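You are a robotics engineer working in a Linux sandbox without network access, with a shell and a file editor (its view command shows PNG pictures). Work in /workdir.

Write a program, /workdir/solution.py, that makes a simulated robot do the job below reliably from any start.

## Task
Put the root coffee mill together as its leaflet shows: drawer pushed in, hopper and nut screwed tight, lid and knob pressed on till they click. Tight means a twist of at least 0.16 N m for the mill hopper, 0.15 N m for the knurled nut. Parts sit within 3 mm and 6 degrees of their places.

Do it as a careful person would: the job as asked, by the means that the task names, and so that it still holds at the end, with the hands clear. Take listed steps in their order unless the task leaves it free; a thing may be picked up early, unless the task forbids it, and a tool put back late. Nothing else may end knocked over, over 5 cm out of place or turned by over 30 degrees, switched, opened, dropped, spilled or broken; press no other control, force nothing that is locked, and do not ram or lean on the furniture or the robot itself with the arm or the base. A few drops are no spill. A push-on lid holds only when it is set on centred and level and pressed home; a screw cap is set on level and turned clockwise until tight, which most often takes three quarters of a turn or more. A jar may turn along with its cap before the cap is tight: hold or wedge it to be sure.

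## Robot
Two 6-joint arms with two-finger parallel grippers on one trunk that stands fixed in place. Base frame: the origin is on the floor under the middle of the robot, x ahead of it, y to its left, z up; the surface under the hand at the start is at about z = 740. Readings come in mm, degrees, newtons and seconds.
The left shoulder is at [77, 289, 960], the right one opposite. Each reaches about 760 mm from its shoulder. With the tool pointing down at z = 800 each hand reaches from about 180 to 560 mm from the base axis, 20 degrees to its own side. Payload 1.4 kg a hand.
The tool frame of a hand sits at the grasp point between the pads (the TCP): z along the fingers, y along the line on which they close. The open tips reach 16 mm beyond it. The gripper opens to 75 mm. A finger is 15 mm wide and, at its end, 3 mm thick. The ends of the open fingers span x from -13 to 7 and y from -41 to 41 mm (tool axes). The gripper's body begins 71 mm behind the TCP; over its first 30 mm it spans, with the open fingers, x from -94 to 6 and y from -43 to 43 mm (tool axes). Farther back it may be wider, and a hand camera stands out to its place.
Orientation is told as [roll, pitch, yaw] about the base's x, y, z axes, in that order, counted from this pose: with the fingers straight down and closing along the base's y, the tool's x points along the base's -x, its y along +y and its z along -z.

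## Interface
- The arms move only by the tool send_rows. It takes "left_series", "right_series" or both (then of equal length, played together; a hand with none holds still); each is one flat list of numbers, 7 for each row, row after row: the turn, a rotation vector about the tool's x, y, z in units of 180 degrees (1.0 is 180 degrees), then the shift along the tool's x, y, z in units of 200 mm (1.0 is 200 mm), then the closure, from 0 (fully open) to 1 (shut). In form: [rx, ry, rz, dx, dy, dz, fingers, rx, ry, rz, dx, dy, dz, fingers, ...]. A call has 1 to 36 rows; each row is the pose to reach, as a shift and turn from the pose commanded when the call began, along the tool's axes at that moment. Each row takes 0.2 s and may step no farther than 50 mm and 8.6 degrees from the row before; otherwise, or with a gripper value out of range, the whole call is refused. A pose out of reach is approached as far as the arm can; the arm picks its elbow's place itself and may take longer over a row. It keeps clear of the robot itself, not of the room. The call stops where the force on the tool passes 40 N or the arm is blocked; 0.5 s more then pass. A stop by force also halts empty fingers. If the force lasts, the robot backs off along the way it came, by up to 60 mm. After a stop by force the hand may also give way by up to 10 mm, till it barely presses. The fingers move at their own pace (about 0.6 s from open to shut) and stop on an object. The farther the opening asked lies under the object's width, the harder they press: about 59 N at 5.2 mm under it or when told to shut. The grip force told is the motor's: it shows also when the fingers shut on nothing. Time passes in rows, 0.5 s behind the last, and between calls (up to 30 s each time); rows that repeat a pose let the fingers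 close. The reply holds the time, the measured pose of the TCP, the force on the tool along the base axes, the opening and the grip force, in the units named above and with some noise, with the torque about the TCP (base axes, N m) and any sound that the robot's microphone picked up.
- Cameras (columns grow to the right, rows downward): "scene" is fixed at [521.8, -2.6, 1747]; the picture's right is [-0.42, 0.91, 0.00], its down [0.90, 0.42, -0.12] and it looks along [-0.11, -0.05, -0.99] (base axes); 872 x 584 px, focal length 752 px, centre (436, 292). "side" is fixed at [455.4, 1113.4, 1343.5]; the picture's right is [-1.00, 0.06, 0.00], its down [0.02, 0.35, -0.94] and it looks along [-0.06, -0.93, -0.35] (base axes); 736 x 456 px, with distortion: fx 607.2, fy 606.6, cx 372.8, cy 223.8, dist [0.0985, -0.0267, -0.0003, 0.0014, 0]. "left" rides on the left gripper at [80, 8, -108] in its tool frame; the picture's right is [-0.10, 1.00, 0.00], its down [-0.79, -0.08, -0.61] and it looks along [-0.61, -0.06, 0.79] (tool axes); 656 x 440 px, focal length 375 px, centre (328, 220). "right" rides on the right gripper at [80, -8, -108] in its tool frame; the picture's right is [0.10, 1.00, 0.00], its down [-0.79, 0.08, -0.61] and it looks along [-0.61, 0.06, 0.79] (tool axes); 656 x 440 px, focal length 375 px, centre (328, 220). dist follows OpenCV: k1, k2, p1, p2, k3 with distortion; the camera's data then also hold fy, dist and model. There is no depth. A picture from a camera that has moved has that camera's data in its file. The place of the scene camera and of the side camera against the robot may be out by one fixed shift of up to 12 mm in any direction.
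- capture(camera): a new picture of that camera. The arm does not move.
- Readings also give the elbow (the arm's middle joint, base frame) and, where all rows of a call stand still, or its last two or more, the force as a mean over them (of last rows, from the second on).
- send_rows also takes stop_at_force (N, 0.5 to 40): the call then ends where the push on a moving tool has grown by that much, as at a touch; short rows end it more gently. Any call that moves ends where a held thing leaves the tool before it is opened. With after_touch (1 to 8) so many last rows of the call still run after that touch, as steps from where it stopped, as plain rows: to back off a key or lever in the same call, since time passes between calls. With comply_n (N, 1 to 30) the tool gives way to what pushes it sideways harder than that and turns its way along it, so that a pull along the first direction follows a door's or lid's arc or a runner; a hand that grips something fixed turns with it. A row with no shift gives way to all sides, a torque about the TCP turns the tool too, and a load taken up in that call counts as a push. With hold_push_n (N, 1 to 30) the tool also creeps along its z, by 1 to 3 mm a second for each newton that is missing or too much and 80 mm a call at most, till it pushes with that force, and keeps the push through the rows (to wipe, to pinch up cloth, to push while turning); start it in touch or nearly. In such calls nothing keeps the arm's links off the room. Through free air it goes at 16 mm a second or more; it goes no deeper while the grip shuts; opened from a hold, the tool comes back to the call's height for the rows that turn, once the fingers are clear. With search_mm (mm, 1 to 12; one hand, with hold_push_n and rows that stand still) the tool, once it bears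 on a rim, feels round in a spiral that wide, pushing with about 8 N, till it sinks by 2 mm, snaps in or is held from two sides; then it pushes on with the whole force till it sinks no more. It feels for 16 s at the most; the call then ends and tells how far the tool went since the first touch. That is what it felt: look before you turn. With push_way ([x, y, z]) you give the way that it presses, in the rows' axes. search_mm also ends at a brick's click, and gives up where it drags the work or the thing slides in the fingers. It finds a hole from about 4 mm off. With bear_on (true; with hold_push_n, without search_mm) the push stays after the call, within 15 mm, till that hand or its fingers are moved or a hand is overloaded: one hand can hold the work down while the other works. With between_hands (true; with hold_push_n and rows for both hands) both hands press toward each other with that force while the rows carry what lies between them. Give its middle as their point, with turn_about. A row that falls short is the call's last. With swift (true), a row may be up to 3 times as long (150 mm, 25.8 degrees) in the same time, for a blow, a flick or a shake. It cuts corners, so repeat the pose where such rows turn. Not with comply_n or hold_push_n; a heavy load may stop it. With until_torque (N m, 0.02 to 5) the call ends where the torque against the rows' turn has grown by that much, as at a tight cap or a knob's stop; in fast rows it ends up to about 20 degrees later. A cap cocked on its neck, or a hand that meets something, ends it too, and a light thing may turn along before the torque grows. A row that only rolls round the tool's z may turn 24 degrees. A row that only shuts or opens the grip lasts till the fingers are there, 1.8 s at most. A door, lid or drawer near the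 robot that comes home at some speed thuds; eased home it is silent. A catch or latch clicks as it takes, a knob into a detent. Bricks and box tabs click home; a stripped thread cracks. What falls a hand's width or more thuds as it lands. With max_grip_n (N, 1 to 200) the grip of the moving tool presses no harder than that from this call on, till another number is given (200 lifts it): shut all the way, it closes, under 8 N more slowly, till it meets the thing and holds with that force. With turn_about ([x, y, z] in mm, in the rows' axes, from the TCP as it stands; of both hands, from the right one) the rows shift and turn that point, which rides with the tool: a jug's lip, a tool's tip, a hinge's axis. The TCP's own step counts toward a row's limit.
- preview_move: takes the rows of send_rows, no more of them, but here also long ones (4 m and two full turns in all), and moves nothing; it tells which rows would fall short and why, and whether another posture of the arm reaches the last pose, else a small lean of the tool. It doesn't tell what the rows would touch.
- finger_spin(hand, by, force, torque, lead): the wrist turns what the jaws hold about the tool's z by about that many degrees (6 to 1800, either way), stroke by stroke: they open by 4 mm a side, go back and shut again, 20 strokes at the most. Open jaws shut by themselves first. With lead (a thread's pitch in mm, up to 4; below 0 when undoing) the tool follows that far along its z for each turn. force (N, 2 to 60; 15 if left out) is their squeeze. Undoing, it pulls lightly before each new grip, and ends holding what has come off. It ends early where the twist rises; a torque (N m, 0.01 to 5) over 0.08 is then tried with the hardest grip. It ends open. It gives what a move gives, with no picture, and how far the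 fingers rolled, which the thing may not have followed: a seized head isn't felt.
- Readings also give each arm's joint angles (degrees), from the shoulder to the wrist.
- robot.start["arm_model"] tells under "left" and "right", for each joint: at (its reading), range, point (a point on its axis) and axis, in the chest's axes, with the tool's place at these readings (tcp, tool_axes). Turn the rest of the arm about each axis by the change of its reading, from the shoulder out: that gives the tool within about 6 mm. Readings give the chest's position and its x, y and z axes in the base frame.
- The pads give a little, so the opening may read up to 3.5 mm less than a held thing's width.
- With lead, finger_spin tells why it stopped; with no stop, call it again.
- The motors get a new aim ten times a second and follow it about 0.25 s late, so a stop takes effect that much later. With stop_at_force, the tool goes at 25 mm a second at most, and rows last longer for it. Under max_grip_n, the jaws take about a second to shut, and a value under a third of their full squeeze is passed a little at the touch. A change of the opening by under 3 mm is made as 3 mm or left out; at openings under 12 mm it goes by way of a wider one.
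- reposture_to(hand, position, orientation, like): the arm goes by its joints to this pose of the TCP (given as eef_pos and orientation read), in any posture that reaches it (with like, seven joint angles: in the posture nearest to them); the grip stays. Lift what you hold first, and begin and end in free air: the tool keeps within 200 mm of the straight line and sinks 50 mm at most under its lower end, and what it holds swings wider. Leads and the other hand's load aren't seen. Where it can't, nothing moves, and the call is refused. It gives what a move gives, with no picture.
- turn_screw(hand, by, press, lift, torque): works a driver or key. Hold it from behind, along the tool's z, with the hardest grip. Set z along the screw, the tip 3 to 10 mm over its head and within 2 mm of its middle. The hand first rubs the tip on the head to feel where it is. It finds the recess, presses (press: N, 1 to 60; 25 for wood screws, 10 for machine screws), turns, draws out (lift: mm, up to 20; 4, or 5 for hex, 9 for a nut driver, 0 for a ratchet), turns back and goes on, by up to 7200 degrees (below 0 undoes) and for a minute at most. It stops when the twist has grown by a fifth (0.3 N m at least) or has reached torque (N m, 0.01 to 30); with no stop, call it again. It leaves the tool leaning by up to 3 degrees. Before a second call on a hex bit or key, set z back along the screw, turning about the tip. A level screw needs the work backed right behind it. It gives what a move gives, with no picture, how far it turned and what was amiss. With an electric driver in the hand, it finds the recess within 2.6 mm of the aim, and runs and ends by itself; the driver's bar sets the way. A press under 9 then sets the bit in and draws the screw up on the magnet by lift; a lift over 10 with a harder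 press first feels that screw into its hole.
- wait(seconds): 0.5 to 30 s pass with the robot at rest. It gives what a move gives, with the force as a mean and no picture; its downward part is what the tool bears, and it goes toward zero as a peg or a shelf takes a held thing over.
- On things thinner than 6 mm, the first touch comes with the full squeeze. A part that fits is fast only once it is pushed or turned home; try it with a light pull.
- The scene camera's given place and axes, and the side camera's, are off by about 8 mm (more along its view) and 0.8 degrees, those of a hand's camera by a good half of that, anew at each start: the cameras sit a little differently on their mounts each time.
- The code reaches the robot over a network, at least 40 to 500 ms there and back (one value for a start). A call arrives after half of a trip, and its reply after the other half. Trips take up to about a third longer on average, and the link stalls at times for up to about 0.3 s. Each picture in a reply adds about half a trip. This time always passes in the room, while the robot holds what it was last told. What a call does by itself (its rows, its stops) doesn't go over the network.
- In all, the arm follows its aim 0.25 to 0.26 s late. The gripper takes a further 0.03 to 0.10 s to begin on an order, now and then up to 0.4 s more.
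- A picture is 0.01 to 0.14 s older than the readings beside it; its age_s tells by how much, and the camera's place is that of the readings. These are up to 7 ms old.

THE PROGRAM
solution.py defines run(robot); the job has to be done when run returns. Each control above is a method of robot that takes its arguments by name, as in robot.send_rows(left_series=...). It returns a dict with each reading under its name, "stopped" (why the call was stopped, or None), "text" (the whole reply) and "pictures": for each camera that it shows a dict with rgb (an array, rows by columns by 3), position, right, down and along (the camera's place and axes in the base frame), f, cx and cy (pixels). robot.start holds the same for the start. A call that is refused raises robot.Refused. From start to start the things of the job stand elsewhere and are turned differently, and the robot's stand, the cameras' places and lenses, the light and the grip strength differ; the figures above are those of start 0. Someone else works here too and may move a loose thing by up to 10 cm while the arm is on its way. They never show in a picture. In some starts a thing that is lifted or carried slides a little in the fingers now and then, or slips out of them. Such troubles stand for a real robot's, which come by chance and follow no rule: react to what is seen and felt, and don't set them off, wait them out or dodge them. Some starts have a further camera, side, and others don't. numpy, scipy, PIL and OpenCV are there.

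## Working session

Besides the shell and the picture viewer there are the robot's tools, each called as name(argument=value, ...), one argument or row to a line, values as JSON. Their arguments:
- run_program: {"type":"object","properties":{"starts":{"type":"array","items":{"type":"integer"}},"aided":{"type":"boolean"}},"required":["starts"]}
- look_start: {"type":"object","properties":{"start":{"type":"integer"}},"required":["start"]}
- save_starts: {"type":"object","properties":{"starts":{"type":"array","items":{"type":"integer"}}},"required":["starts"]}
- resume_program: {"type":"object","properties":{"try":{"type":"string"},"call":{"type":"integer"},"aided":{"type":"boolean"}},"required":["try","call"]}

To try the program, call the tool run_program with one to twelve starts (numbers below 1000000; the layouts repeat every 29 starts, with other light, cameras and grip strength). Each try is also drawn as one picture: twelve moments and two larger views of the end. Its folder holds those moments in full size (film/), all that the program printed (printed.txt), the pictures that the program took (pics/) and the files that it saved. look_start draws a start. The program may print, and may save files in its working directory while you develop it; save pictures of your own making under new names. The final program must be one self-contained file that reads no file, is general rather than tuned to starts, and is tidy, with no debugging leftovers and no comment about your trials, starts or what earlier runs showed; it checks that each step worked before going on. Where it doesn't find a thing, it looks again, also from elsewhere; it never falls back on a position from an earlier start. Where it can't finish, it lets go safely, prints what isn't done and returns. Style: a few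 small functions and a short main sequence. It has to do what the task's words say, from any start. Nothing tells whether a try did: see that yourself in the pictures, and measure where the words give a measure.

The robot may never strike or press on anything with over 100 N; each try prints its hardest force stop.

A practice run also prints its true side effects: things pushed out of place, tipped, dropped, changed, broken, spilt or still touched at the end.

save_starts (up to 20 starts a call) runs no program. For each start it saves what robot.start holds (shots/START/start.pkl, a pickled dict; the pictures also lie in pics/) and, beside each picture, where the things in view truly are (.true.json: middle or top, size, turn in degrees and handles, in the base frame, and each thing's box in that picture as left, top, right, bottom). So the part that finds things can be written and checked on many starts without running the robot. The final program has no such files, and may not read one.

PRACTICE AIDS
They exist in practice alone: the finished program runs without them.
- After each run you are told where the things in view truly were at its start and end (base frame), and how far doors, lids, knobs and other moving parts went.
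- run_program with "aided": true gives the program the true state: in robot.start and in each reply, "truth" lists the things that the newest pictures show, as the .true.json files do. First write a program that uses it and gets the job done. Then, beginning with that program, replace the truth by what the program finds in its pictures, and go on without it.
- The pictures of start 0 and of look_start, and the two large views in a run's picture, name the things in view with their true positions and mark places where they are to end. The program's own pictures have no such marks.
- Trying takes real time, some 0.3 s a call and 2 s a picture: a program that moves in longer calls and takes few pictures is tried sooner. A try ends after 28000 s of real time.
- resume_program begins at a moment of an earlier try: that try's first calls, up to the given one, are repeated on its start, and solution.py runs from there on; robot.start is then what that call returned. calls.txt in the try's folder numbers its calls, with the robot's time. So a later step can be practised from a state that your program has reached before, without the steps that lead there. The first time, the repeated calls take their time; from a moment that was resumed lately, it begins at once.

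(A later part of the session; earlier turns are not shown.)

```bash
cd /workdir; wc -l src/*.py; cat src/1_geometry.py src/2_shapes.py
```

```text
   128 src/1_geometry.py
   208 src/2_shapes.py
   236 src/3_vision.py
   206 src/4_arm.py
   173 src/5_bench.py
   361 src/6_plan.py
   344 src/7_hands.py
   369 src/8_job.py
  2025 total
"""Assembles the root coffee mill.

The scene camera finds the mill and its parts. The hand cameras fit edge models of them, which
also tells how far each arm truly is from its readings. Lengths are in mm, angles in degrees.
"""
from contextlib import suppress
from dataclasses import dataclass
from operator import itemgetter

import cv2
import numpy as np
from numpy.linalg import inv, norm
from scipy.spatial.transform import Rotation

TABLE = 740.0
UP = np.array([0, 0, 1.0])
first = itemgetter(0)


class Trouble(Exception):
    """A step did not work."""


# ---------------------------------------------------------------- frames and kinematics

def shift(x=0.0, y=0.0, z=0.0):
    """4x4 translation; takes arrays too."""
    xyz = np.stack(np.broadcast_arrays(x, y, z), -1)
    pose = np.tile(np.eye(4), xyz.shape[:-1] + (1, 1))
    pose[..., :3, 3] = xyz
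    return pose


def shift_by(vectors):
    return shift(*np.moveaxis(vectors, -1, 0))


def spin(axis, angle):
    """4x4 rotation about 'x', 'y' or 'z'; takes an array of angles too."""
    i, j = {'x': (1, 2), 'y': (2, 0), 'z': (0, 1)}[axis]
    angle = np.radians(angle)
    pose = np.tile(np.eye(4), angle.shape + (1, 1))
    pose[..., i, i] = pose[..., j, j] = np.cos(angle)
    pose[..., j, i], pose[..., i, j] = np.sin(angle), -np.sin(angle)
    return pose


def from_vector(vector):
    """Pose from a shift and a rotation vector."""
    pose = shift(*vector[:3])
    pose[:3, :3] = Rotation.from_rotvec(vector[3:], degrees=True).as_matrix()
    return pose


def to_vector(pose):
    return np.concatenate([pose[..., :3, 3], Rotation.from_matrix(pose[..., :3, :3]).as_rotvec(degrees=True)], -1)


def difference(goal, pose):
    """Shift and turn from a pose to a goal, in base axes."""
    return np.concatenate([(goal - pose)[..., :3, 3], to_vector(goal @ inv(pose))[..., 3:]], -1)


def apply(pose, points):
    return np.asarray(points) @ np.swapaxes(pose[..., :3, :3], -1, -2) + pose[..., None, :3, 3]


def upright(x, y, z=TABLE, yaw=0.0):
    return shift(x, y, z) @ spin('z', yaw)


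def bearing(vector):
    return np.degrees(np.arctan2(vector[..., 1], vector[..., 0]))


def yaw_of(pose):
    return bearing(pose[..., :2, 0])


def tilt_of(pose):
    return np.degrees(np.arccos(np.clip(pose[..., 2, 2], -1, 1)))


def stands(pose):
    return tilt_of(pose) < 25


def wrap(angle, period=360):
    return (angle + period / 2) % period - period / 2


DOWN = spin('y', 180)
SHOULDER = {'left': np.array([60.0, 300.0, 960.0]), 'right': np.array([60.0, -300.0, 960.0])}
UPPER_ARM, FOREARM, STRAIGHT_ELBOW = 264.0, np.hypot(245, 60), 13.76
WRIST, WRIST_TO_TCP = 74.1, shift(44, 0, 166.2)
JOINT_LOW = np.array([-140, -80, 26, -87, -87, -117])    # with a straighter elbow, friction reads as a large force
JOINT_HIGH = np.array([140, 115, 170, 87, 87, 117])


def forward(side, q):
    """TCP pose at these six joint angles."""
    q = np.moveaxis(q, -1, 0)
    return (shift(*SHOULDER[side]) @ spin('z', q[0]) @ shift(20) @ spin('y', q[1]) @ shift(z=UPPER_ARM)
            @ spin('y', q[2] - 90) @ shift(245, 0, 60) @ spin('y', q[3] - 90) @ shift(z=-WRIST)
            @ spin('x', q[4]) @ spin('z', -q[5]) @ DOWN @ WRIST_TO_TCP)


def inverse(side, pose):
    """Joint angles for TCP poses; an elbow under STRAIGHT_ELBOW tells how far a pose is out of reach."""
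    wrist = (pose @ inv(WRIST_TO_TCP))[..., :3, 3] - SHOULDER[side]
    base = bearing(wrist)
    local = spin('z', -base) @ pose
    lean = np.arctan2(local[..., 0, 2], -local[..., 2, 2])
    out = norm(wrist[..., :2], axis=-1) - 20 - WRIST * np.sin(lean)
    up = wrist[..., 2] + WRIST * np.cos(lean)
    cosine = (out ** 2 + up ** 2 - UPPER_ARM ** 2 - FOREARM ** 2) / (2 * UPPER_ARM * FOREARM)
    bend = np.arccos(np.clip(cosine, -1, 1))
    shoulder = np.degrees(np.arctan2(out, up) - np.arctan2(FOREARM * np.sin(bend), UPPER_ARM + FOREARM * np.cos(bend)))
    elbow = np.degrees(bend) + STRAIGHT_ELBOW - 100 * np.maximum(cosine - 1, 0)
    hand = spin('y', np.degrees(lean)) @ local
    return np.stack([base, shoulder, elbow, 180 - shoulder - elbow - np.degrees(lean),
                     np.degrees(np.arcsin(np.clip(local[..., 1, 2], -1, 1))),
                     np.degrees(np.arctan2(hand[..., 0, 1], -hand[..., 0, 0]))], -1)


def room_to_limits(q):
    return np.minimum(q - JOINT_LOW, JOINT_HIGH - q).min(-1)


# ---------------------------------------------------------------- shapes of the things

@dataclass
class Box:
    colour: str
    x: tuple
    y: tuple
    z: tuple

    def corners(self):
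        return np.array([(x, y, z) for x in self.x for y in self.y for z in self.z], float)

    def hides(self, points, rays):
        low, high = np.array([self.x, self.y, self.z]).T
        a, b = (low + 0.12 - points) / rays, (high - 0.12 - points) / rays
        return np.maximum(np.minimum(a, b).max(1), 0) < np.minimum(np.maximum(a, b).min(1), 1)

    def holds(self, points):
        low, high = np.array([self.x, self.y, self.z]).T
        return ((points > low) & (points < high)).all(1)

    def distance(self, points):
        low, high = np.array([self.x, self.y, self.z]).T
        return signed_distance(np.maximum(low - points, points - high))

    def edges(self, eye):
        corners = self.corners()
        return [line(corners[i], corners[i | bit]) for bit in (1, 2, 4) for i in range(8) if not i & bit]


@dataclass
class Round:
    """A cylinder, tube or cone about z. rims names its sharp circles: b(ottom), t(op), h(ole), u(nderside's hole)."""
    colour: str
    z: tuple
    radius: tuple
    rims: str = ''
    hole: float = 0.0
    x: float = 0.0

    def corners(self):
        return np.vstack([circle(r, z, self.x, 24)[:, :3] for r, z in zip(self.radius, self.z)])

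    def hides(self, points, rays):
        flat, along = points[:, :2] - (self.x, 0), rays[:, :2]
        a, b = ((z - points[:, 2]) / rays[:, 2] for z in (self.z[0] + 0.12, self.z[1] - 0.12))
        enter, leave = np.maximum(np.minimum(a, b), 0), np.minimum(np.maximum(a, b), 1)
        nearest = np.clip(-(flat * along).sum(1) / (along ** 2).sum(1), enter, np.maximum(enter, leave))
        hit, widest = False, 0
        for t in (nearest, enter, leave):
            radius = norm(flat + along * t[:, None], axis=1)
            hit |= radius < np.interp(points[:, 2] + t * rays[:, 2], self.z, self.radius) - 0.2
            widest = np.maximum(widest, radius)
        return (enter < leave) & hit & (widest > self.hole + 0.12)

    def distance(self, points):
        x, y, z = points.T
        return signed_distance(np.c_[np.hypot(x - self.x, y) - max(self.radius),
                                     np.maximum(self.z[0] - z, z - self.z[1])])

    def edges(self, eye):
        (z0, z1), (r0, r1) = self.z, self.radius
        rims = {'b': (r0, z0), 't': (r1, z1), 'h': (self.hole, z1), 'u': (self.hole, z0)}
        found = [circle(*rims[rim], self.x) for rim in self.rims]
        cosine = (r0 + (r1 - r0) * (eye[2] - z0) / (z1 - z0)) / np.hypot(eye[0] - self.x, eye[1])
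        for sign in (-1, 1) if abs(cosine) < 1 else ():
            angle = np.arctan2(eye[1], eye[0] - self.x) + sign * np.arccos(cosine)
            ends = [(self.x + r * np.cos(angle), r * np.sin(angle), z) for r, z in zip(self.radius, self.z)]
            found.append(line(*ends))
        return found


@dataclass
class Placed:
    """A whole shape as one solid of a larger shape."""
    shape: list
    pose: np.ndarray

    def hides(self, points, rays):
        return hidden(points, (points + rays)[0], [(self.shape, self.pose)])

    def edges(self, eye):
        edges = outline(self.shape, apply(inv(self.pose), [eye])[0])
        return [np.c_[apply(self.pose, edges[:, :3]), edges[:, 3:] @ self.pose[:3, :3].T]]


def signed_distance(beyond):
    return norm(np.maximum(beyond, 0), axis=1) + np.minimum(beyond.max(1), 0)


def corners_of(shape):
    return np.vstack([solid.corners() for solid in shape])


def middle_of(shape):
    corners = corners_of(shape)
    return (corners.min(0) + corners.max(0)) / 2


def resting(shape, place, turns):
    """Poses of a shape that rests on the table with its middle over a place, turned like these poses."""
    poses = shift_by(-turns[..., :3, 3]) @ turns @ shift_by(-middle_of(shape))
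    return shift(*place[:2], TABLE - apply(poses, corners_of(shape))[..., 2].min(-1)) @ poses


def line(a, b, step=1.5):
    """Points along a line, each with its direction."""
    a, b = np.array(a, float), np.array(b, float)
    count = max(2, int(norm(b - a) / step))
    points = a + np.outer((np.arange(count) + 0.5) / count, b - a)
    return np.c_[points, np.tile((b - a) / norm(b - a), (count, 1))]


def circle(radius, z, x=0.0, count=None):
    angle = np.linspace(0, 2 * np.pi, count or int(4.5 * radius + 8), endpoint=False)
    cos, sin = np.cos(angle), np.sin(angle)
    return np.c_[x + radius * cos, radius * sin, z + 0 * cos, -sin, cos, 0 * cos]


def lathe(colour, profile):
    """A smooth body from (z, radius) pairs."""
    return [Round(colour, (z0, z1), (r0, r1)) for (z0, r0), (z1, r1) in zip(profile, profile[1:])]


def hidden(points, eye, things):
    """Which points the (shape, pose) pairs hide from the eye."""
    result = np.zeros(len(points), bool)
    for shape, pose in things:
        local = apply(inv(pose), points)
        rays = apply(inv(pose), [eye]) - local + 1e-7
        for solid in shape:
            result |= solid.hides(local, rays)
    return result


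def outline(shape, eye):
    """Edge points of a shape with their directions; seams between flush boxes are left out."""
    boxes = [solid for solid in shape if isinstance(solid, Box)]
    found = [edge for solid in shape if not isinstance(solid, Box) for edge in solid.edges(eye)]
    if boxes:
        edges = np.vstack([edge for box in boxes for edge in box.edges(eye)])
        a, b = np.roll(edges[:, 3:], 1, 1) * 0.05, np.roll(edges[:, 3:], 2, 1) * 0.05
        filled = sum(np.any([box.holds(edges[:, :3] + step) for box in boxes], 0).astype(int)
                     for step in (a + b, a - b, b - a, -a - b))
        found.append(edges[filled % 2 == 1])
    return np.vstack(found)


BODY = [Box('wood', (-53.9, 53.9), (-53.9, 53.9), (0, 7.6)), Box('wood', (-44, 44), (-26, 26), (7.6, 11.2)),
        Box('wood', (-44, 44), (-44, -26), (7.6, 70.4)), Box('wood', (-44, 44), (26, 44), (7.6, 70.4)),
        Box('wood', (-44, -34), (-26, 26), (11.2, 45.2)), Box('wood', (-44, 44), (-26, 26), (45.2, 70.4)),
        Box('wood', (44, 44.2), (-25.3, 25.3), (52, 63.7)), Box('wood', (-50, 50), (-50, 50), (70.4, 80)),
        Round('steel', (80, 87.9), (23.05, 23.05), 'th', 19.2)]
LUGS = [Box('iron', (-11, 11), (-75, -53), (0, 2)), Box('iron', (-11, 11), (53, 75), (0, 2))]
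BLOCK = [Box('wood', (-28, 28), (-28, 28), (0, 16.7))]
LEAFLET, LEAFLET_LEAN = [Box('paper', (-150, 0), (-210, 210), (0, 320))], spin('y', -34)
TRUNK = [Box('dark', (-410, 410), (-100, 140), (0, 153)), *(Round('dark', (153, 280), (58, 58), x=x) for x in (-300, 300))]
TRUNK_POSE = upright(60, 0, yaw=90)
PIN = 65.5    # from the spindle to the crank's pin
SHAPES = {
    'drawer': [Box('wood', (-49, 25.2), (-25, -21.5), (0, 30)), Box('wood', (-49, 25.2), (21.5, 25), (0, 30)),
               Box('wood', (-49, -45.2), (-21.5, 21.5), (0, 30)), Box('wood', (-45.2, 25.2), (-21.5, 21.5), (0, 3.5)),
               Box('wood', (25.2, 31.7), (-29, 29), (0, 35.6)), Round('gold', (13, 23), (6.5, 6.5), x=42)],
    'spindle': [Round('steel', (0, 16.4), (4, 4), 'b'), Round('steel', (16.4, 34), (12.3, 7.3), 'bt'),
                Round('steel', (34, 89.3), (6, 6), 'bt'), Box('steel', (-3.6, 3.6), (-3.6, 3.6), (89.3, 95.4)),
                Round('steel', (96.2, 102.3), (2.9, 2.9), 'b'), Round('steel', (102.3, 103.5), (2.9, 2), 't')],
    'burr': [Round('iron', (0, 16), (18.9, 18.9), 'bthu', 14.9)],
    'hopper': [Round('red', (0, 20), (29, 29), 'bu', 23.3), Round('red', (20, 50), (29, 29), 'th', 26)],
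    'lid': [Round('iron', (0, 4.7), (25.6, 25.6), 'bu', 6.3), Round('iron', (4.7, 8.7), (29, 29), 'bt', 6.3),
            Round('iron', (8.7, 17.7), (13, 13), 'bth', 6.3)],
    'spacer': [Round('steel', (0, 9), (11.1, 11.1), 'bthu', 7.1)],
    'crank': [Box('iron', (-10, -3.85), (-10, 10), (0, 7.8)), Box('iron', (3.85, 10), (-10, 10), (0, 7.8)),
              Box('iron', (-3.85, 3.85), (-10, -3.85), (0, 7.8)), Box('iron', (-3.85, 3.85), (3.85, 10), (0, 7.8)),
              Box('iron', (10, 74), (-6.2, 6.2), (0.9, 6.9)), Round('steel', (6.9, 22), (3, 3), 'b', x=PIN),
              Round('steel', (22, 25.5), (3, 2), 't', x=PIN)],
    'nut': [Round('gold', (0, 10.8), (12.4, 12.4), 'btu', 3.3), Round('gold', (10.8, 13), (8.9, 7.8), 'b'),
            *lathe('gold', [(13, 7.8), (15.5, 5.6), (17, 1.5)])],
    'knob': [Round('red', (0, 6), (8.7, 10.4), 'bu', 3.3),
             *lathe('red', [(6, 10.4), (12, 12.2), (17, 12.5), (21, 12), (24, 11.4), (27, 9.2), (29.2, 3)])],
}

# One finger as the hand camera sees it, in tool axes, y counted from its pad.
FINGER = np.array([(-46, 2, -30), (-7.9, -0.3, 13.1), (4.6, 0.3, 16.2), (6, 2.6, 15.3), (5.9, 7.5, -11.8),
                   (6.2, 23.2, -50.3), (6.2, 24, -70), (6.2, 0, -70), (-60, 0, -45)])
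RAIL = np.array([(x, y, z) for x in (7, -10) for y in (-70, 70) for z in (-56, -90)])
SHUT_HAND = [Box('dark', (-20, 7), (-7, 7), (-5, 16)), Box('dark', (-47, 7), (-16, 16), (-30, -5)),
             Box('dark', (-94, 7), (-25, 25), (-55, -30)), Box('dark', (-94, 7), (-47, 47), (-260, -55)),
             Box('dark', (7, 108), (-25, 25), (-140, -95))]
MOUNT = {side: shift(79.85, 7.95 * sign, -108.2) @ spin('z', 90 + 5.6 * sign) @ spin('x', -37.72)
         for side, sign in (('left', 1), ('right', -1))}


def fingers(gap):
    return [(FINGER + (0, gap / 2, 0)) * (1, sign, 1) for sign in (-1, 1)]


def hand_points(gap, mount):
    """Points on the hand in tool axes, and the room that each needs."""
    levels = np.array([-15, -7, 2, 12, 22, 32, 42, 52])
    front, thick = np.interp(levels, (-15, 30, 52), (-9, -47, -92)), np.interp(levels, (-15, 12, 52), (3.5, 7.5, 24))
    finger = [(x, sign * (gap / 2 + y), -z) for z, far, outer in zip(levels, front, thick) for sign in (-1, 1)
              for x in np.linspace(6, far, int(3 - far / 14)) for y in (0, outer)]
    palm = [(x, y, -71) for x in np.linspace(-94, 6, 7) for y in np.linspace(-45, 45, 7)]
    wrist = [circle(radius, z, -44, 12)[:, :3] for radius, z in ((45, -100), (35, -140), (50, -190), (50, -240))]
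    stalk, camera = [(x, 0, -118) for x in range(0, 80, 10)], apply(mount, [(0, 0, -12)])
    groups = (finger, 1.0), (np.vstack([palm, *wrist]), 4.0), (stalk, 10.0), (camera, 25.0)
    return np.vstack([group for group, _ in groups]), np.concatenate([[room] * len(group) for group, room in groups])
```

```bash
cd /workdir; cat src/4_arm.py src/5_bench.py
```

```text
# ---------------------------------------------------------------- the arms

ROW_LIMIT = np.array([45.0, 8.0])
STIFFNESS = np.array([80, 80, 80, 10, 10, 10.0])    # N m per radian
# How far the arm may be from its readings: six joint offsets and the shift of its base.
ERROR_SPREAD = np.array([2, 2, 2, 2, 2, 2, 15, 15, 3.0])


def jacobian(function, x):
    """How a pose follows the entries of x, in base axes."""
    return difference(function(x + 1e-3 * np.eye(len(x))), function(x)).T / 1e-3


def step_sizes(poses):
    """Length and turn of each step of a path."""
    steps = to_vector(inv(poses[:-1]) @ poses[1:])
    return np.c_[norm(steps[:, :3], axis=1), norm(steps[:, 3:], axis=1)]


def sag(q):
    """How far the command has to lie beyond the joints to hold them at these angles."""
    upper_arm, hand = np.sin(np.radians([q[..., 1], q[..., 1:4].sum(-1)]))[..., None]
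    return upper_arm * (0, -0.66, 0, 0, 0, 0) + hand * (0, 0, 0, -0.5, 0, 0) + (0, 0.15, -0.25, 0.15, 0, 0)


def resample(path, marks, places):
    return np.stack([np.interp(places, marks, joint) for joint in path.T], -1)


class Arm:
    """An arm with its readings, the estimate of its errors, and moves that make up for its friction."""

    def __init__(self, robot, side):
        self.robot, self.side = robot, side
        self.errors, self.doubt = np.zeros(len(ERROR_SPREAD)), np.diag(ERROR_SPREAD ** 2)
        self.closure, self.mount, self.clicks = 0.0, MOUNT[side], 0
        self.read(robot.start)
        self.seen_at = self.command = self.q
        self.command_doubt, self.cut_short = 0.1, None

    def read(self, reply):
        side = self.side
        sign = 1 if side == 'right' else -1
        q = np.delete(reply[side + '_joint angles'], 2) * (sign, 1, 1, 1, -sign, sign) + (0, 0, 0, 0, 90 * sign, 0)
        follow = jacobian(lambda angles: forward(side, angles), q)[:3]
        missing = reply[side + '_eef_pos'] - forward(side, q)[:3, 3]
        self.q = q + follow.T @ np.linalg.solve(follow @ follow.T + np.eye(3), missing)
        self.gap, self.twist, self.reply = reply[side + '_finger_gap'], reply[side + '_ft_torque'][2], reply
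        self.clicks += any(sound in str(reply.get('heard')) for sound in ('snap', 'click'))

    def pose_at(self, q, errors=None):
        """True TCP pose at these joint readings."""
        errors = self.errors if errors is None else errors
        return shift(*errors[..., 6:9].T) @ forward(self.side, q + errors[..., :6])

    def joints_for(self, poses):
        return inverse(self.side, shift(*-self.errors[6:9]) @ poses) - self.errors[:6]

    @property
    def pose(self):
        return self.pose_at(self.q)

    @property
    def rest(self):
        """The command that keeps the arm where it is."""
        return self.q + sag(self.q)

    def play(self, aims, **options):
        """Commands joint angles, one row each unless they lie too far apart. Tells why if the call is cut short."""
        aims = np.vstack([self.command, aims])
        marks = np.r_[0, np.cumsum(np.ceil((step_sizes(forward(self.side, aims)) / ROW_LIMIT).max(1) + 1e-6))]
        poses = forward(self.side, resample(aims, marks, np.arange(marks[-1] + 1)))
        self.command = aims[-1]
        for begin in range(0, len(poses) - 1, 36):
            moves = to_vector(inv(poses[begin]) @ poses[begin + 1:begin + 37])
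            rows = np.c_[moves[:, 3:] / 180, moves[:, :3] / 200, np.full(len(moves), self.closure)]
            self.read(self.robot.send_rows(**{self.side + '_series': rows.ravel().tolist()}, **options))
            if self.reply['stopped'] or 'out of reach' in self.reply['text']:
                self.command, self.command_doubt = self.rest, 4.0
                self.cut_short = self.reply['stopped'] or 'out of reach'
                return self.cut_short
        return None

    def tremor(self, rows):
        """A fading to and fro of the command, about as wide as the joints' friction, which keeps them from sticking."""
        reach = norm(self.pose[:2, 3] - SHOULDER[self.side][:2])
        fading = np.interp(np.arange(rows), (rows - 13, rows - 2, rows - 1), (1.3, 0.9, 0))
        signs = (-1.0) ** (np.arange(rows)[::-1] + 1 >> 1)
        return np.outer(fading * signs, (0.35, 0.5 + 0.0021 * reach, -0.95, 0.85, 0.75, 0.55))

    def follow(self, path, speed=30.0, free=True):
        """Follows joint angles at so many mm a row. A move that ends free shows where the command truly is."""
        if self.cut_short and not self.play(self.command + self.tremor(10)):
            self.command, self.cut_short = self.rest, None
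        path = np.vstack([self.command, path + sag(np.array(path))])
        path = resample(path, np.arange(len(path)), np.linspace(0, len(path) - 1, 4 * len(path) - 3))
        marks = np.r_[0, np.cumsum((step_sizes(forward(self.side, path)) / (speed, speed / 4.5)).max(1) + 1e-6)]
        count = int(marks[-1]) + 2
        pace = np.r_[np.minimum(np.minimum(np.arange(count), np.arange(count)[::-1]) + 1, 3), np.zeros(12)]
        aims = resample(path, marks, marks[-1] * np.cumsum(pace) / pace.sum())
        rows = len(aims) if speed < 15 else 13
        aims[-rows:] += self.tremor(rows)
        if self.play(aims):
            raise Trouble(f'the {self.side} arm did not arrive: {self.cut_short}')
        self.command_doubt += 0.03 ** 2 + (0.005 * abs(path[-1] - path[0]).max()) ** 2
        if free:
            miss = self.rest - self.command
            self.command_doubt += 0.3 * max(np.mean(miss ** 2) - 0.3 ** 2, 0)
            share = self.command_doubt / (self.command_doubt + 0.3 ** 2)
            self.command, self.command_doubt = self.command + share * miss, (1 - share) * self.command_doubt

    def move(self, goal, point=np.eye(4), speed=8.0, free=True):
        """Moves a frame on the tool straight to a goal."""
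        start = self.pose @ point
        way = to_vector(inv(start) @ goal)
        poses = np.array([start @ from_vector(way * share) for share in np.linspace(0.2, 1, 5)])
        path = self.joints_for(poses @ inv(point))
        if room_to_limits(path[-1]) < -3:
            raise Trouble(f'a pose is out of reach of the {self.side} arm')
        self.follow(path, speed, free)

    def raised(self, pose, heights, elbow=38):
        """Joint angles with a pose lifted by these heights, drawn in where the elbow would get too straight."""
        outward = pose[:2, 3] - SHOULDER[self.side][:2]
        pull = -np.outer(outward / norm(outward), np.arange(0, 300, 2))
        q = self.joints_for(shift(*pull, np.array(heights)[:, None]) @ pose)
        elbow = max(min(self.joints_for(pose)[2] - 0.1, elbow), JOINT_LOW[2])
        return np.clip(q[np.arange(len(q)), (q[..., 2] >= elbow).argmax(1)], JOINT_LOW, JOINT_HIGH)

    def lift(self, height):
        self.follow(self.raised(self.pose, np.linspace(0, height, 6)[1:], 0), speed=8)

    def is_at(self, goal, within, point=np.eye(4)):
        """Whether a frame on the tool is at a goal: sideways, in height and in angle."""
        error = difference(goal, self.pose @ point)
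        return norm(error[:2]) < within[0] and abs(error[2]) < within[1] and norm(error[3:]) < within[2]

    def settle(self, goal, within):
        for count in range(4):
            if not self.is_at(goal, within):
                self.move(goal)
            if count and not self.is_at(goal, (8, 12, 6)):
                self.command_doubt = 4.0
                raise Trouble(f'the {self.side} hand is held up')

    def preload(self, force, point=np.eye(4)):
        """How far the command must lie beyond the joints for a frame on the tool to push with a force."""
        levers = jacobian(lambda q: self.pose_at(q) @ point, self.q)[:3] * np.degrees(1e-3)
        return np.degrees(force @ levers / STIFFNESS)

    def lean(self, force, point):
        """Pushes with a frame on the tool, trembling so that it does not stick."""
        if self.play(self.rest + self.preload(force, point) + self.tremor(12)):
            raise Trouble(f'the {self.side} arm was stopped: {self.cut_short}')

    def relax(self):
        """Takes the strain out of a hand that is in touch."""
        self.play(np.linspace(self.command, self.rest, 4)[1:])

    def set_gap(self, gap, **options):
        self.closure = float(np.clip(1 - gap / 75, 0, 1))
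        self.play([self.command] * 2, **options)

    def look(self):
        """A picture of the hand camera, placed by the present estimate."""
        view = HandView(self.robot.capture(camera=self.side)['pictures'][self.side], self.mount, self.gap)
        view.pose = self.pose @ self.mount
        return view

    def calibrate_camera(self):
        """Finds how the camera sits on the hand from the outline of the fingers."""
        view = View(self.robot.capture(camera=self.side)['pictures'][self.side], MOUNT[self.side])
        edges = np.vstack([line(a, b) for finger in fingers(self.gap) for a, b in zip(finger[:5], finger[1:6])])
        found = fit(view, edges, np.eye(4), spread(4.5, 3, 5.5, 0.25, 0.25, 0.25))
        self.mount = inv(found.pose) @ MOUNT[self.side]
        return found.support

    def appearance(self, pose):
        """How a thing at this pose seems to move with each of the arm's errors."""
        moved = self.pose @ inv(self.pose_at(self.q, self.errors + 1e-3 * np.eye(len(self.errors)))) @ pose
        return to_vector(inv(pose) @ moved).T / 1e-3

    def observe(self, view, shape, pose, freedom, others=(), guess=None, least=0.3):
        """Fits a thing that is at this pose but for its freedom, and corrects the errors, the view and that pose.

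        Returns None if the picture does not confirm the thing.
        """
        travelled, self.seen_at = min(abs(self.q - self.seen_at).max(), 60), self.q
        self.doubt[:6, :6] += np.eye(6) * (0.07 ** 2 + (0.01 * travelled) ** 2)
        follow = self.appearance(pose)
        doubt = follow @ self.doubt @ follow.T + freedom
        found = fit(view, shape, pose if guess is None else guess, doubt, others)
        if found.support < least:
            return None
        in_tool, start, offset = inv(self.pose) @ found.pose, self.errors, np.zeros(6)
        noise = inv(found.certainty / 3 + 1e-4 * np.eye(6))
        for _ in range(3):
            follow, now = self.appearance(pose), pose @ from_vector(offset)
            gain = inv(follow @ self.doubt @ follow.T + freedom + noise)
            miss = to_vector(inv(now) @ self.pose @ in_tool) + follow @ (self.errors - start) + offset
            self.errors, offset = start + self.doubt @ follow.T @ gain @ miss, freedom @ gain @ miss
        self.doubt -= self.doubt @ follow.T @ gain @ follow @ self.doubt
        view.pose = self.pose @ self.mount
        return pose @ from_vector(offset)


# ---------------------------------------------------------------- what is where

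KEYED = ('drawer', 'crank')    # the other parts are round
PERIOD = {'drawer': 360, 'crank': 360, 'spindle': 90}    # the spindle stands in a square block
MILL_FROM_ABOVE = BODY[:1] + LUGS + BODY[1:]
MILL_BLOCK = [BODY[0], Box('wood', (-50, 50), (-50, 50), (0, 80)), BODY[-1], *LUGS]
SPINDLE_IN_BLOCK = BLOCK + [Round('steel', (30, 105), (5, 4))]
# How parts can come to lie, as (roll, dip).
STANCES = {'drawer': [(0, 0), (90, 0), (180, 0), (-90, 0), (0, -90)], 'crank': [(0, 0), (90, 0), (180, 13), (-90, 0)],
           'spindle': [(0, 0), (0, 95), (0, 78)], 'spacer': [(0, 0), (0, 45), (0, 90)]}
# Where the parts belong, in the mill's frame.
HOMES = {'drawer': shift(19, 0, 11.2), 'spindle': shift(z=64.2), 'burr': shift(z=80), 'hopper': shift(z=80),
         'lid': shift(z=125), 'spacer': shift(z=142.7), 'crank': upright(0, 0, 152.8, 90), 'nut': shift(z=161),
         'knob': shift(0, PIN, 160.5)}


def yaws(period=360, step=15):
    return spin('z', np.arange(0, period or 1, step))


def stances(name):
    """All ways in which a part can lie on the table."""
    turns = []
    for roll, dip in STANCES.get(name, [(0, dip) for dip in range(0, 181, 30)]):
        count = 18 if name in KEYED or name == 'spindle' and dip else max(1, round(14 * np.sin(np.radians(dip))))
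        turns.append(yaws(360, 360 / count) @ spin('x', roll) @ spin('y', dip))
    return np.concatenate(turns)


def tumbling(name, pose, place, turn):
    """Freedom of a part that may tip over on the table, in its own axes."""
    follow = np.eye(6)
    follow[:3] = np.c_[pose[:3, :3].T, -np.radians(np.cross(np.eye(3), middle_of(SHAPES[name]))).T]
    return follow @ spread(place, place, place / 3, turn, turn, turn if name in KEYED else 0.01) @ follow.T


def on_table(name, pose, place, turn):
    """Freedom of a part on the table."""
    if stands(pose):
        return spread(place, place, 0.2, 0.1, 0.1, turn if name in PERIOD else 0.01)
    return tumbling(name, pose, place, turn)


def find_mill(views):
    """Its drawer side is the one toward the robot."""
    for view in views:
        for score, mill in search(view, MILL_FROM_ABOVE, (480, 0), 560, yaws(180))[:1]:
            if score > 0.3:
                return mill if mill[:2, 0] @ mill[:2, 3] < 0 else mill @ spin('z', 180)
    raise Trouble('the mill was not found')


def find_leaflet(view, mill):
    """The big bright sheet that leans back behind the mill."""
    light = cv2.GaussianBlur(np.log(view.rgb.mean(2) + 6), (0, 0), 1)
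    bright = (light > np.median(light[view.colours()['table'] > 0.8]) + 0.35).astype(np.float32)
    bright = cv2.GaussianBlur(bright, (0, 0), 3) - 0.4
    sheet = np.array([(0, y, z) for y in range(-200, 201, 25) for z in range(10, 320, 30)])
    border = np.array([(0, y, -14) for y in range(-200, 201, 10)]
                      + [(0, y, z) for y in (-224, 224) for z in range(10, 320, 15)])
    best = mill @ shift(-200)
    for step, count in ((20, 12), (5, 3)):
        offsets = step * np.arange(-count, count + 1)
        x, y, yaw = (grid.ravel() for grid in np.meshgrid(offsets, offsets, step * np.arange(-4, 5) / 4))
        poses = best @ shift(x, y) @ spin('z', yaw)
        inside, outside = (view.sample(bright, view.pixels(apply(poses @ LEAFLET_LEAN, points))).mean(1)
                           for points in (sheet, border))
        best = poses[np.argmax(inside - 0.5 * outside)]
    return best @ LEAFLET_LEAN


class Bench:
    """Poses of the mill, of its parts and of what stands around them. Doubtful parts have to be sought."""

    def __init__(self, overview, mill):
        self.overview, self.mill, self.leaflet = overview, mill, find_leaflet(overview, mill)
        self.loose, self.fitted, self.doubtful, self.block, self.guard = {}, {}, set(), None, None

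    def put(self, name, pose):
        """Notes a part on the table; a standing spindle is in its block."""
        self.loose[name] = upright(*pose[:2, 3], yaw=yaw_of(pose)) if stands(pose) else pose
        if name == 'spindle' and stands(pose):
            self.block, self.loose[name] = self.loose[name], self.loose[name] @ shift(z=2)
        self.doubtful.discard(name)

    def stayed(self, name, before):
        """Whether a loose part still has about this pose. One that has moved may also have tipped over."""
        moved = difference(self.loose[name], before)
        if norm(moved[:3]) > 12 and name != 'spindle':
            self.doubtful.add(name)
        return norm(moved[:3]) <= 12 and abs(wrap(moved[5], PERIOD.get(name, 360))) < 15

    def home(self, name):
        """Where a part belongs now: the crank follows the spindle's square, and the knob the crank's pin."""
        home = self.mill @ HOMES[name]
        if name == 'crank' and 'spindle' in self.fitted:
            return upright(*home[:3, 3], yaw_of(self.fitted['spindle']))
        if name == 'knob' and 'crank' in self.fitted:
            return upright(*apply(self.fitted['crank'], [(PIN, 0, 22)])[0, :2], home[2, 3])
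        return home

    def things(self, without=()):
        """(shape, pose) of everything that is known, by name."""
        things = {name: (SHAPES[name], pose) for name, pose in {**self.loose, **self.fitted}.items()}
        things.update(mill=(BODY + LUGS, self.mill), leaflet=(LEAFLET, self.leaflet), trunk=(TRUNK, TRUNK_POSE))
        if self.block is not None:
            things['block'] = BLOCK, self.block
        if self.guard is not None:
            things['guard'] = SHUT_HAND, self.guard.pose
        return {name: thing for name, thing in things.items() if name not in without}

    def assembly(self, names):
        """The mill with these fitted parts as one shape."""
        return BODY + [Placed(SHAPES[name], inv(self.mill) @ self.fitted[name]) for name in names]

    def about_axis(self, angle):
        """A turn about the spindle."""
        return self.mill @ spin('z', angle) @ inv(self.mill)

    def distances(self, points, without=()):
        """Each thing's name with how far the points are from it; the mill counts as a solid block."""
        flat = points.reshape(-1, 3)
        for name, (shape, pose) in self.things(without).items():
            shape = MILL_BLOCK if name == 'mill' else shape
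            corners = apply(pose, corners_of(shape))
            near = np.flatnonzero(flat[:, 2] < corners[:, 2].max() + 44)
            near = near[((flat[near] > corners.min(0) - 44) & (flat[near] < corners.max(0) + 44)).all(1)]
            local, distance = apply(inv(pose), flat[near]), np.full(len(flat), 60.0)
            distance[near] = np.min([distance[near]] + [solid.distance(local) for solid in shape], 0)
            yield name, distance.reshape(points.shape[:-1])

    def room(self, poses, hand, without=()):
        """Spare room between the hand at these TCP poses and each thing; the fingertips may touch the table."""
        (local, needed), points = hand, apply(poses, hand[0])
        room = {name: (distance - needed).min(-1) for name, distance in self.distances(points, without)}
        return {**room, 'table': (points[..., 2] - TABLE - needed)[..., local[:, 2] < 0].min(-1)}

    def bare_spots(self):
        """Places on the table around the mill, each with the radius that is bare there."""
        steps = np.arange(-400, 401, 4.0)
        grid = np.dstack([*np.meshgrid(self.mill[0, 3] + steps, self.mill[1, 3] + steps), np.full((201, 201), TABLE)])
        table = self.overview.sample(self.overview.colours()['table'], self.overview.pixels(grid))
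        bare = cv2.morphologyEx((table > 0.4).astype(np.uint8), cv2.MORPH_CLOSE, np.ones((3, 3)))
        radius = 4 * cv2.distanceTransform(np.pad(bare, 1), cv2.DIST_L2, 3)[1:-1, 1:-1]
        return grid[::6, ::6].reshape(-1, 3), radius[::6, ::6].ravel()

    def claimed(self, view, without=()):
        """The pixels of the things whose place is sure."""
        image = np.zeros_like(view.blind)
        for shape, pose in self.things([*without, *self.doubtful, 'trunk', 'leaflet']).values():
            paint(view, shape, pose, image)
        return image

    def survey(self, view, names):
        """Looks for these parts standing on the table; the likeliest finds claim their pixels first."""
        self.doubtful.update(names)
        claimed = self.claimed(view, ['block'] * ('spindle' in names))
        shapes = {name: SPINDLE_IN_BLOCK if name == 'spindle' else SHAPES[name] for name in names}
        finds = [(score, name, pose) for name, shape in shapes.items()
                 for score, pose in search(view, shape, self.mill[:2, 3], 440, yaws(PERIOD.get(name)), claimed)]
        for score, name, pose in sorted(finds, key=first, reverse=True):
            drawn = np.zeros_like(claimed)
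            paint(view, shapes[name], pose, drawn)
            if score > 0.45 and name in self.doubtful and (claimed[drawn > 0] > 0).mean() < 0.4:
                claimed |= drawn
                self.put(name, pose)

    def sightings(self, view, name, near, radius):
        """Poses in which a view may show a doubtful part, however it lies."""
        found = search(view, SHAPES[name], near, radius, stances(name), self.claimed(view))
        return [pose for score, pose in found[:2] if score > 0.3]
```

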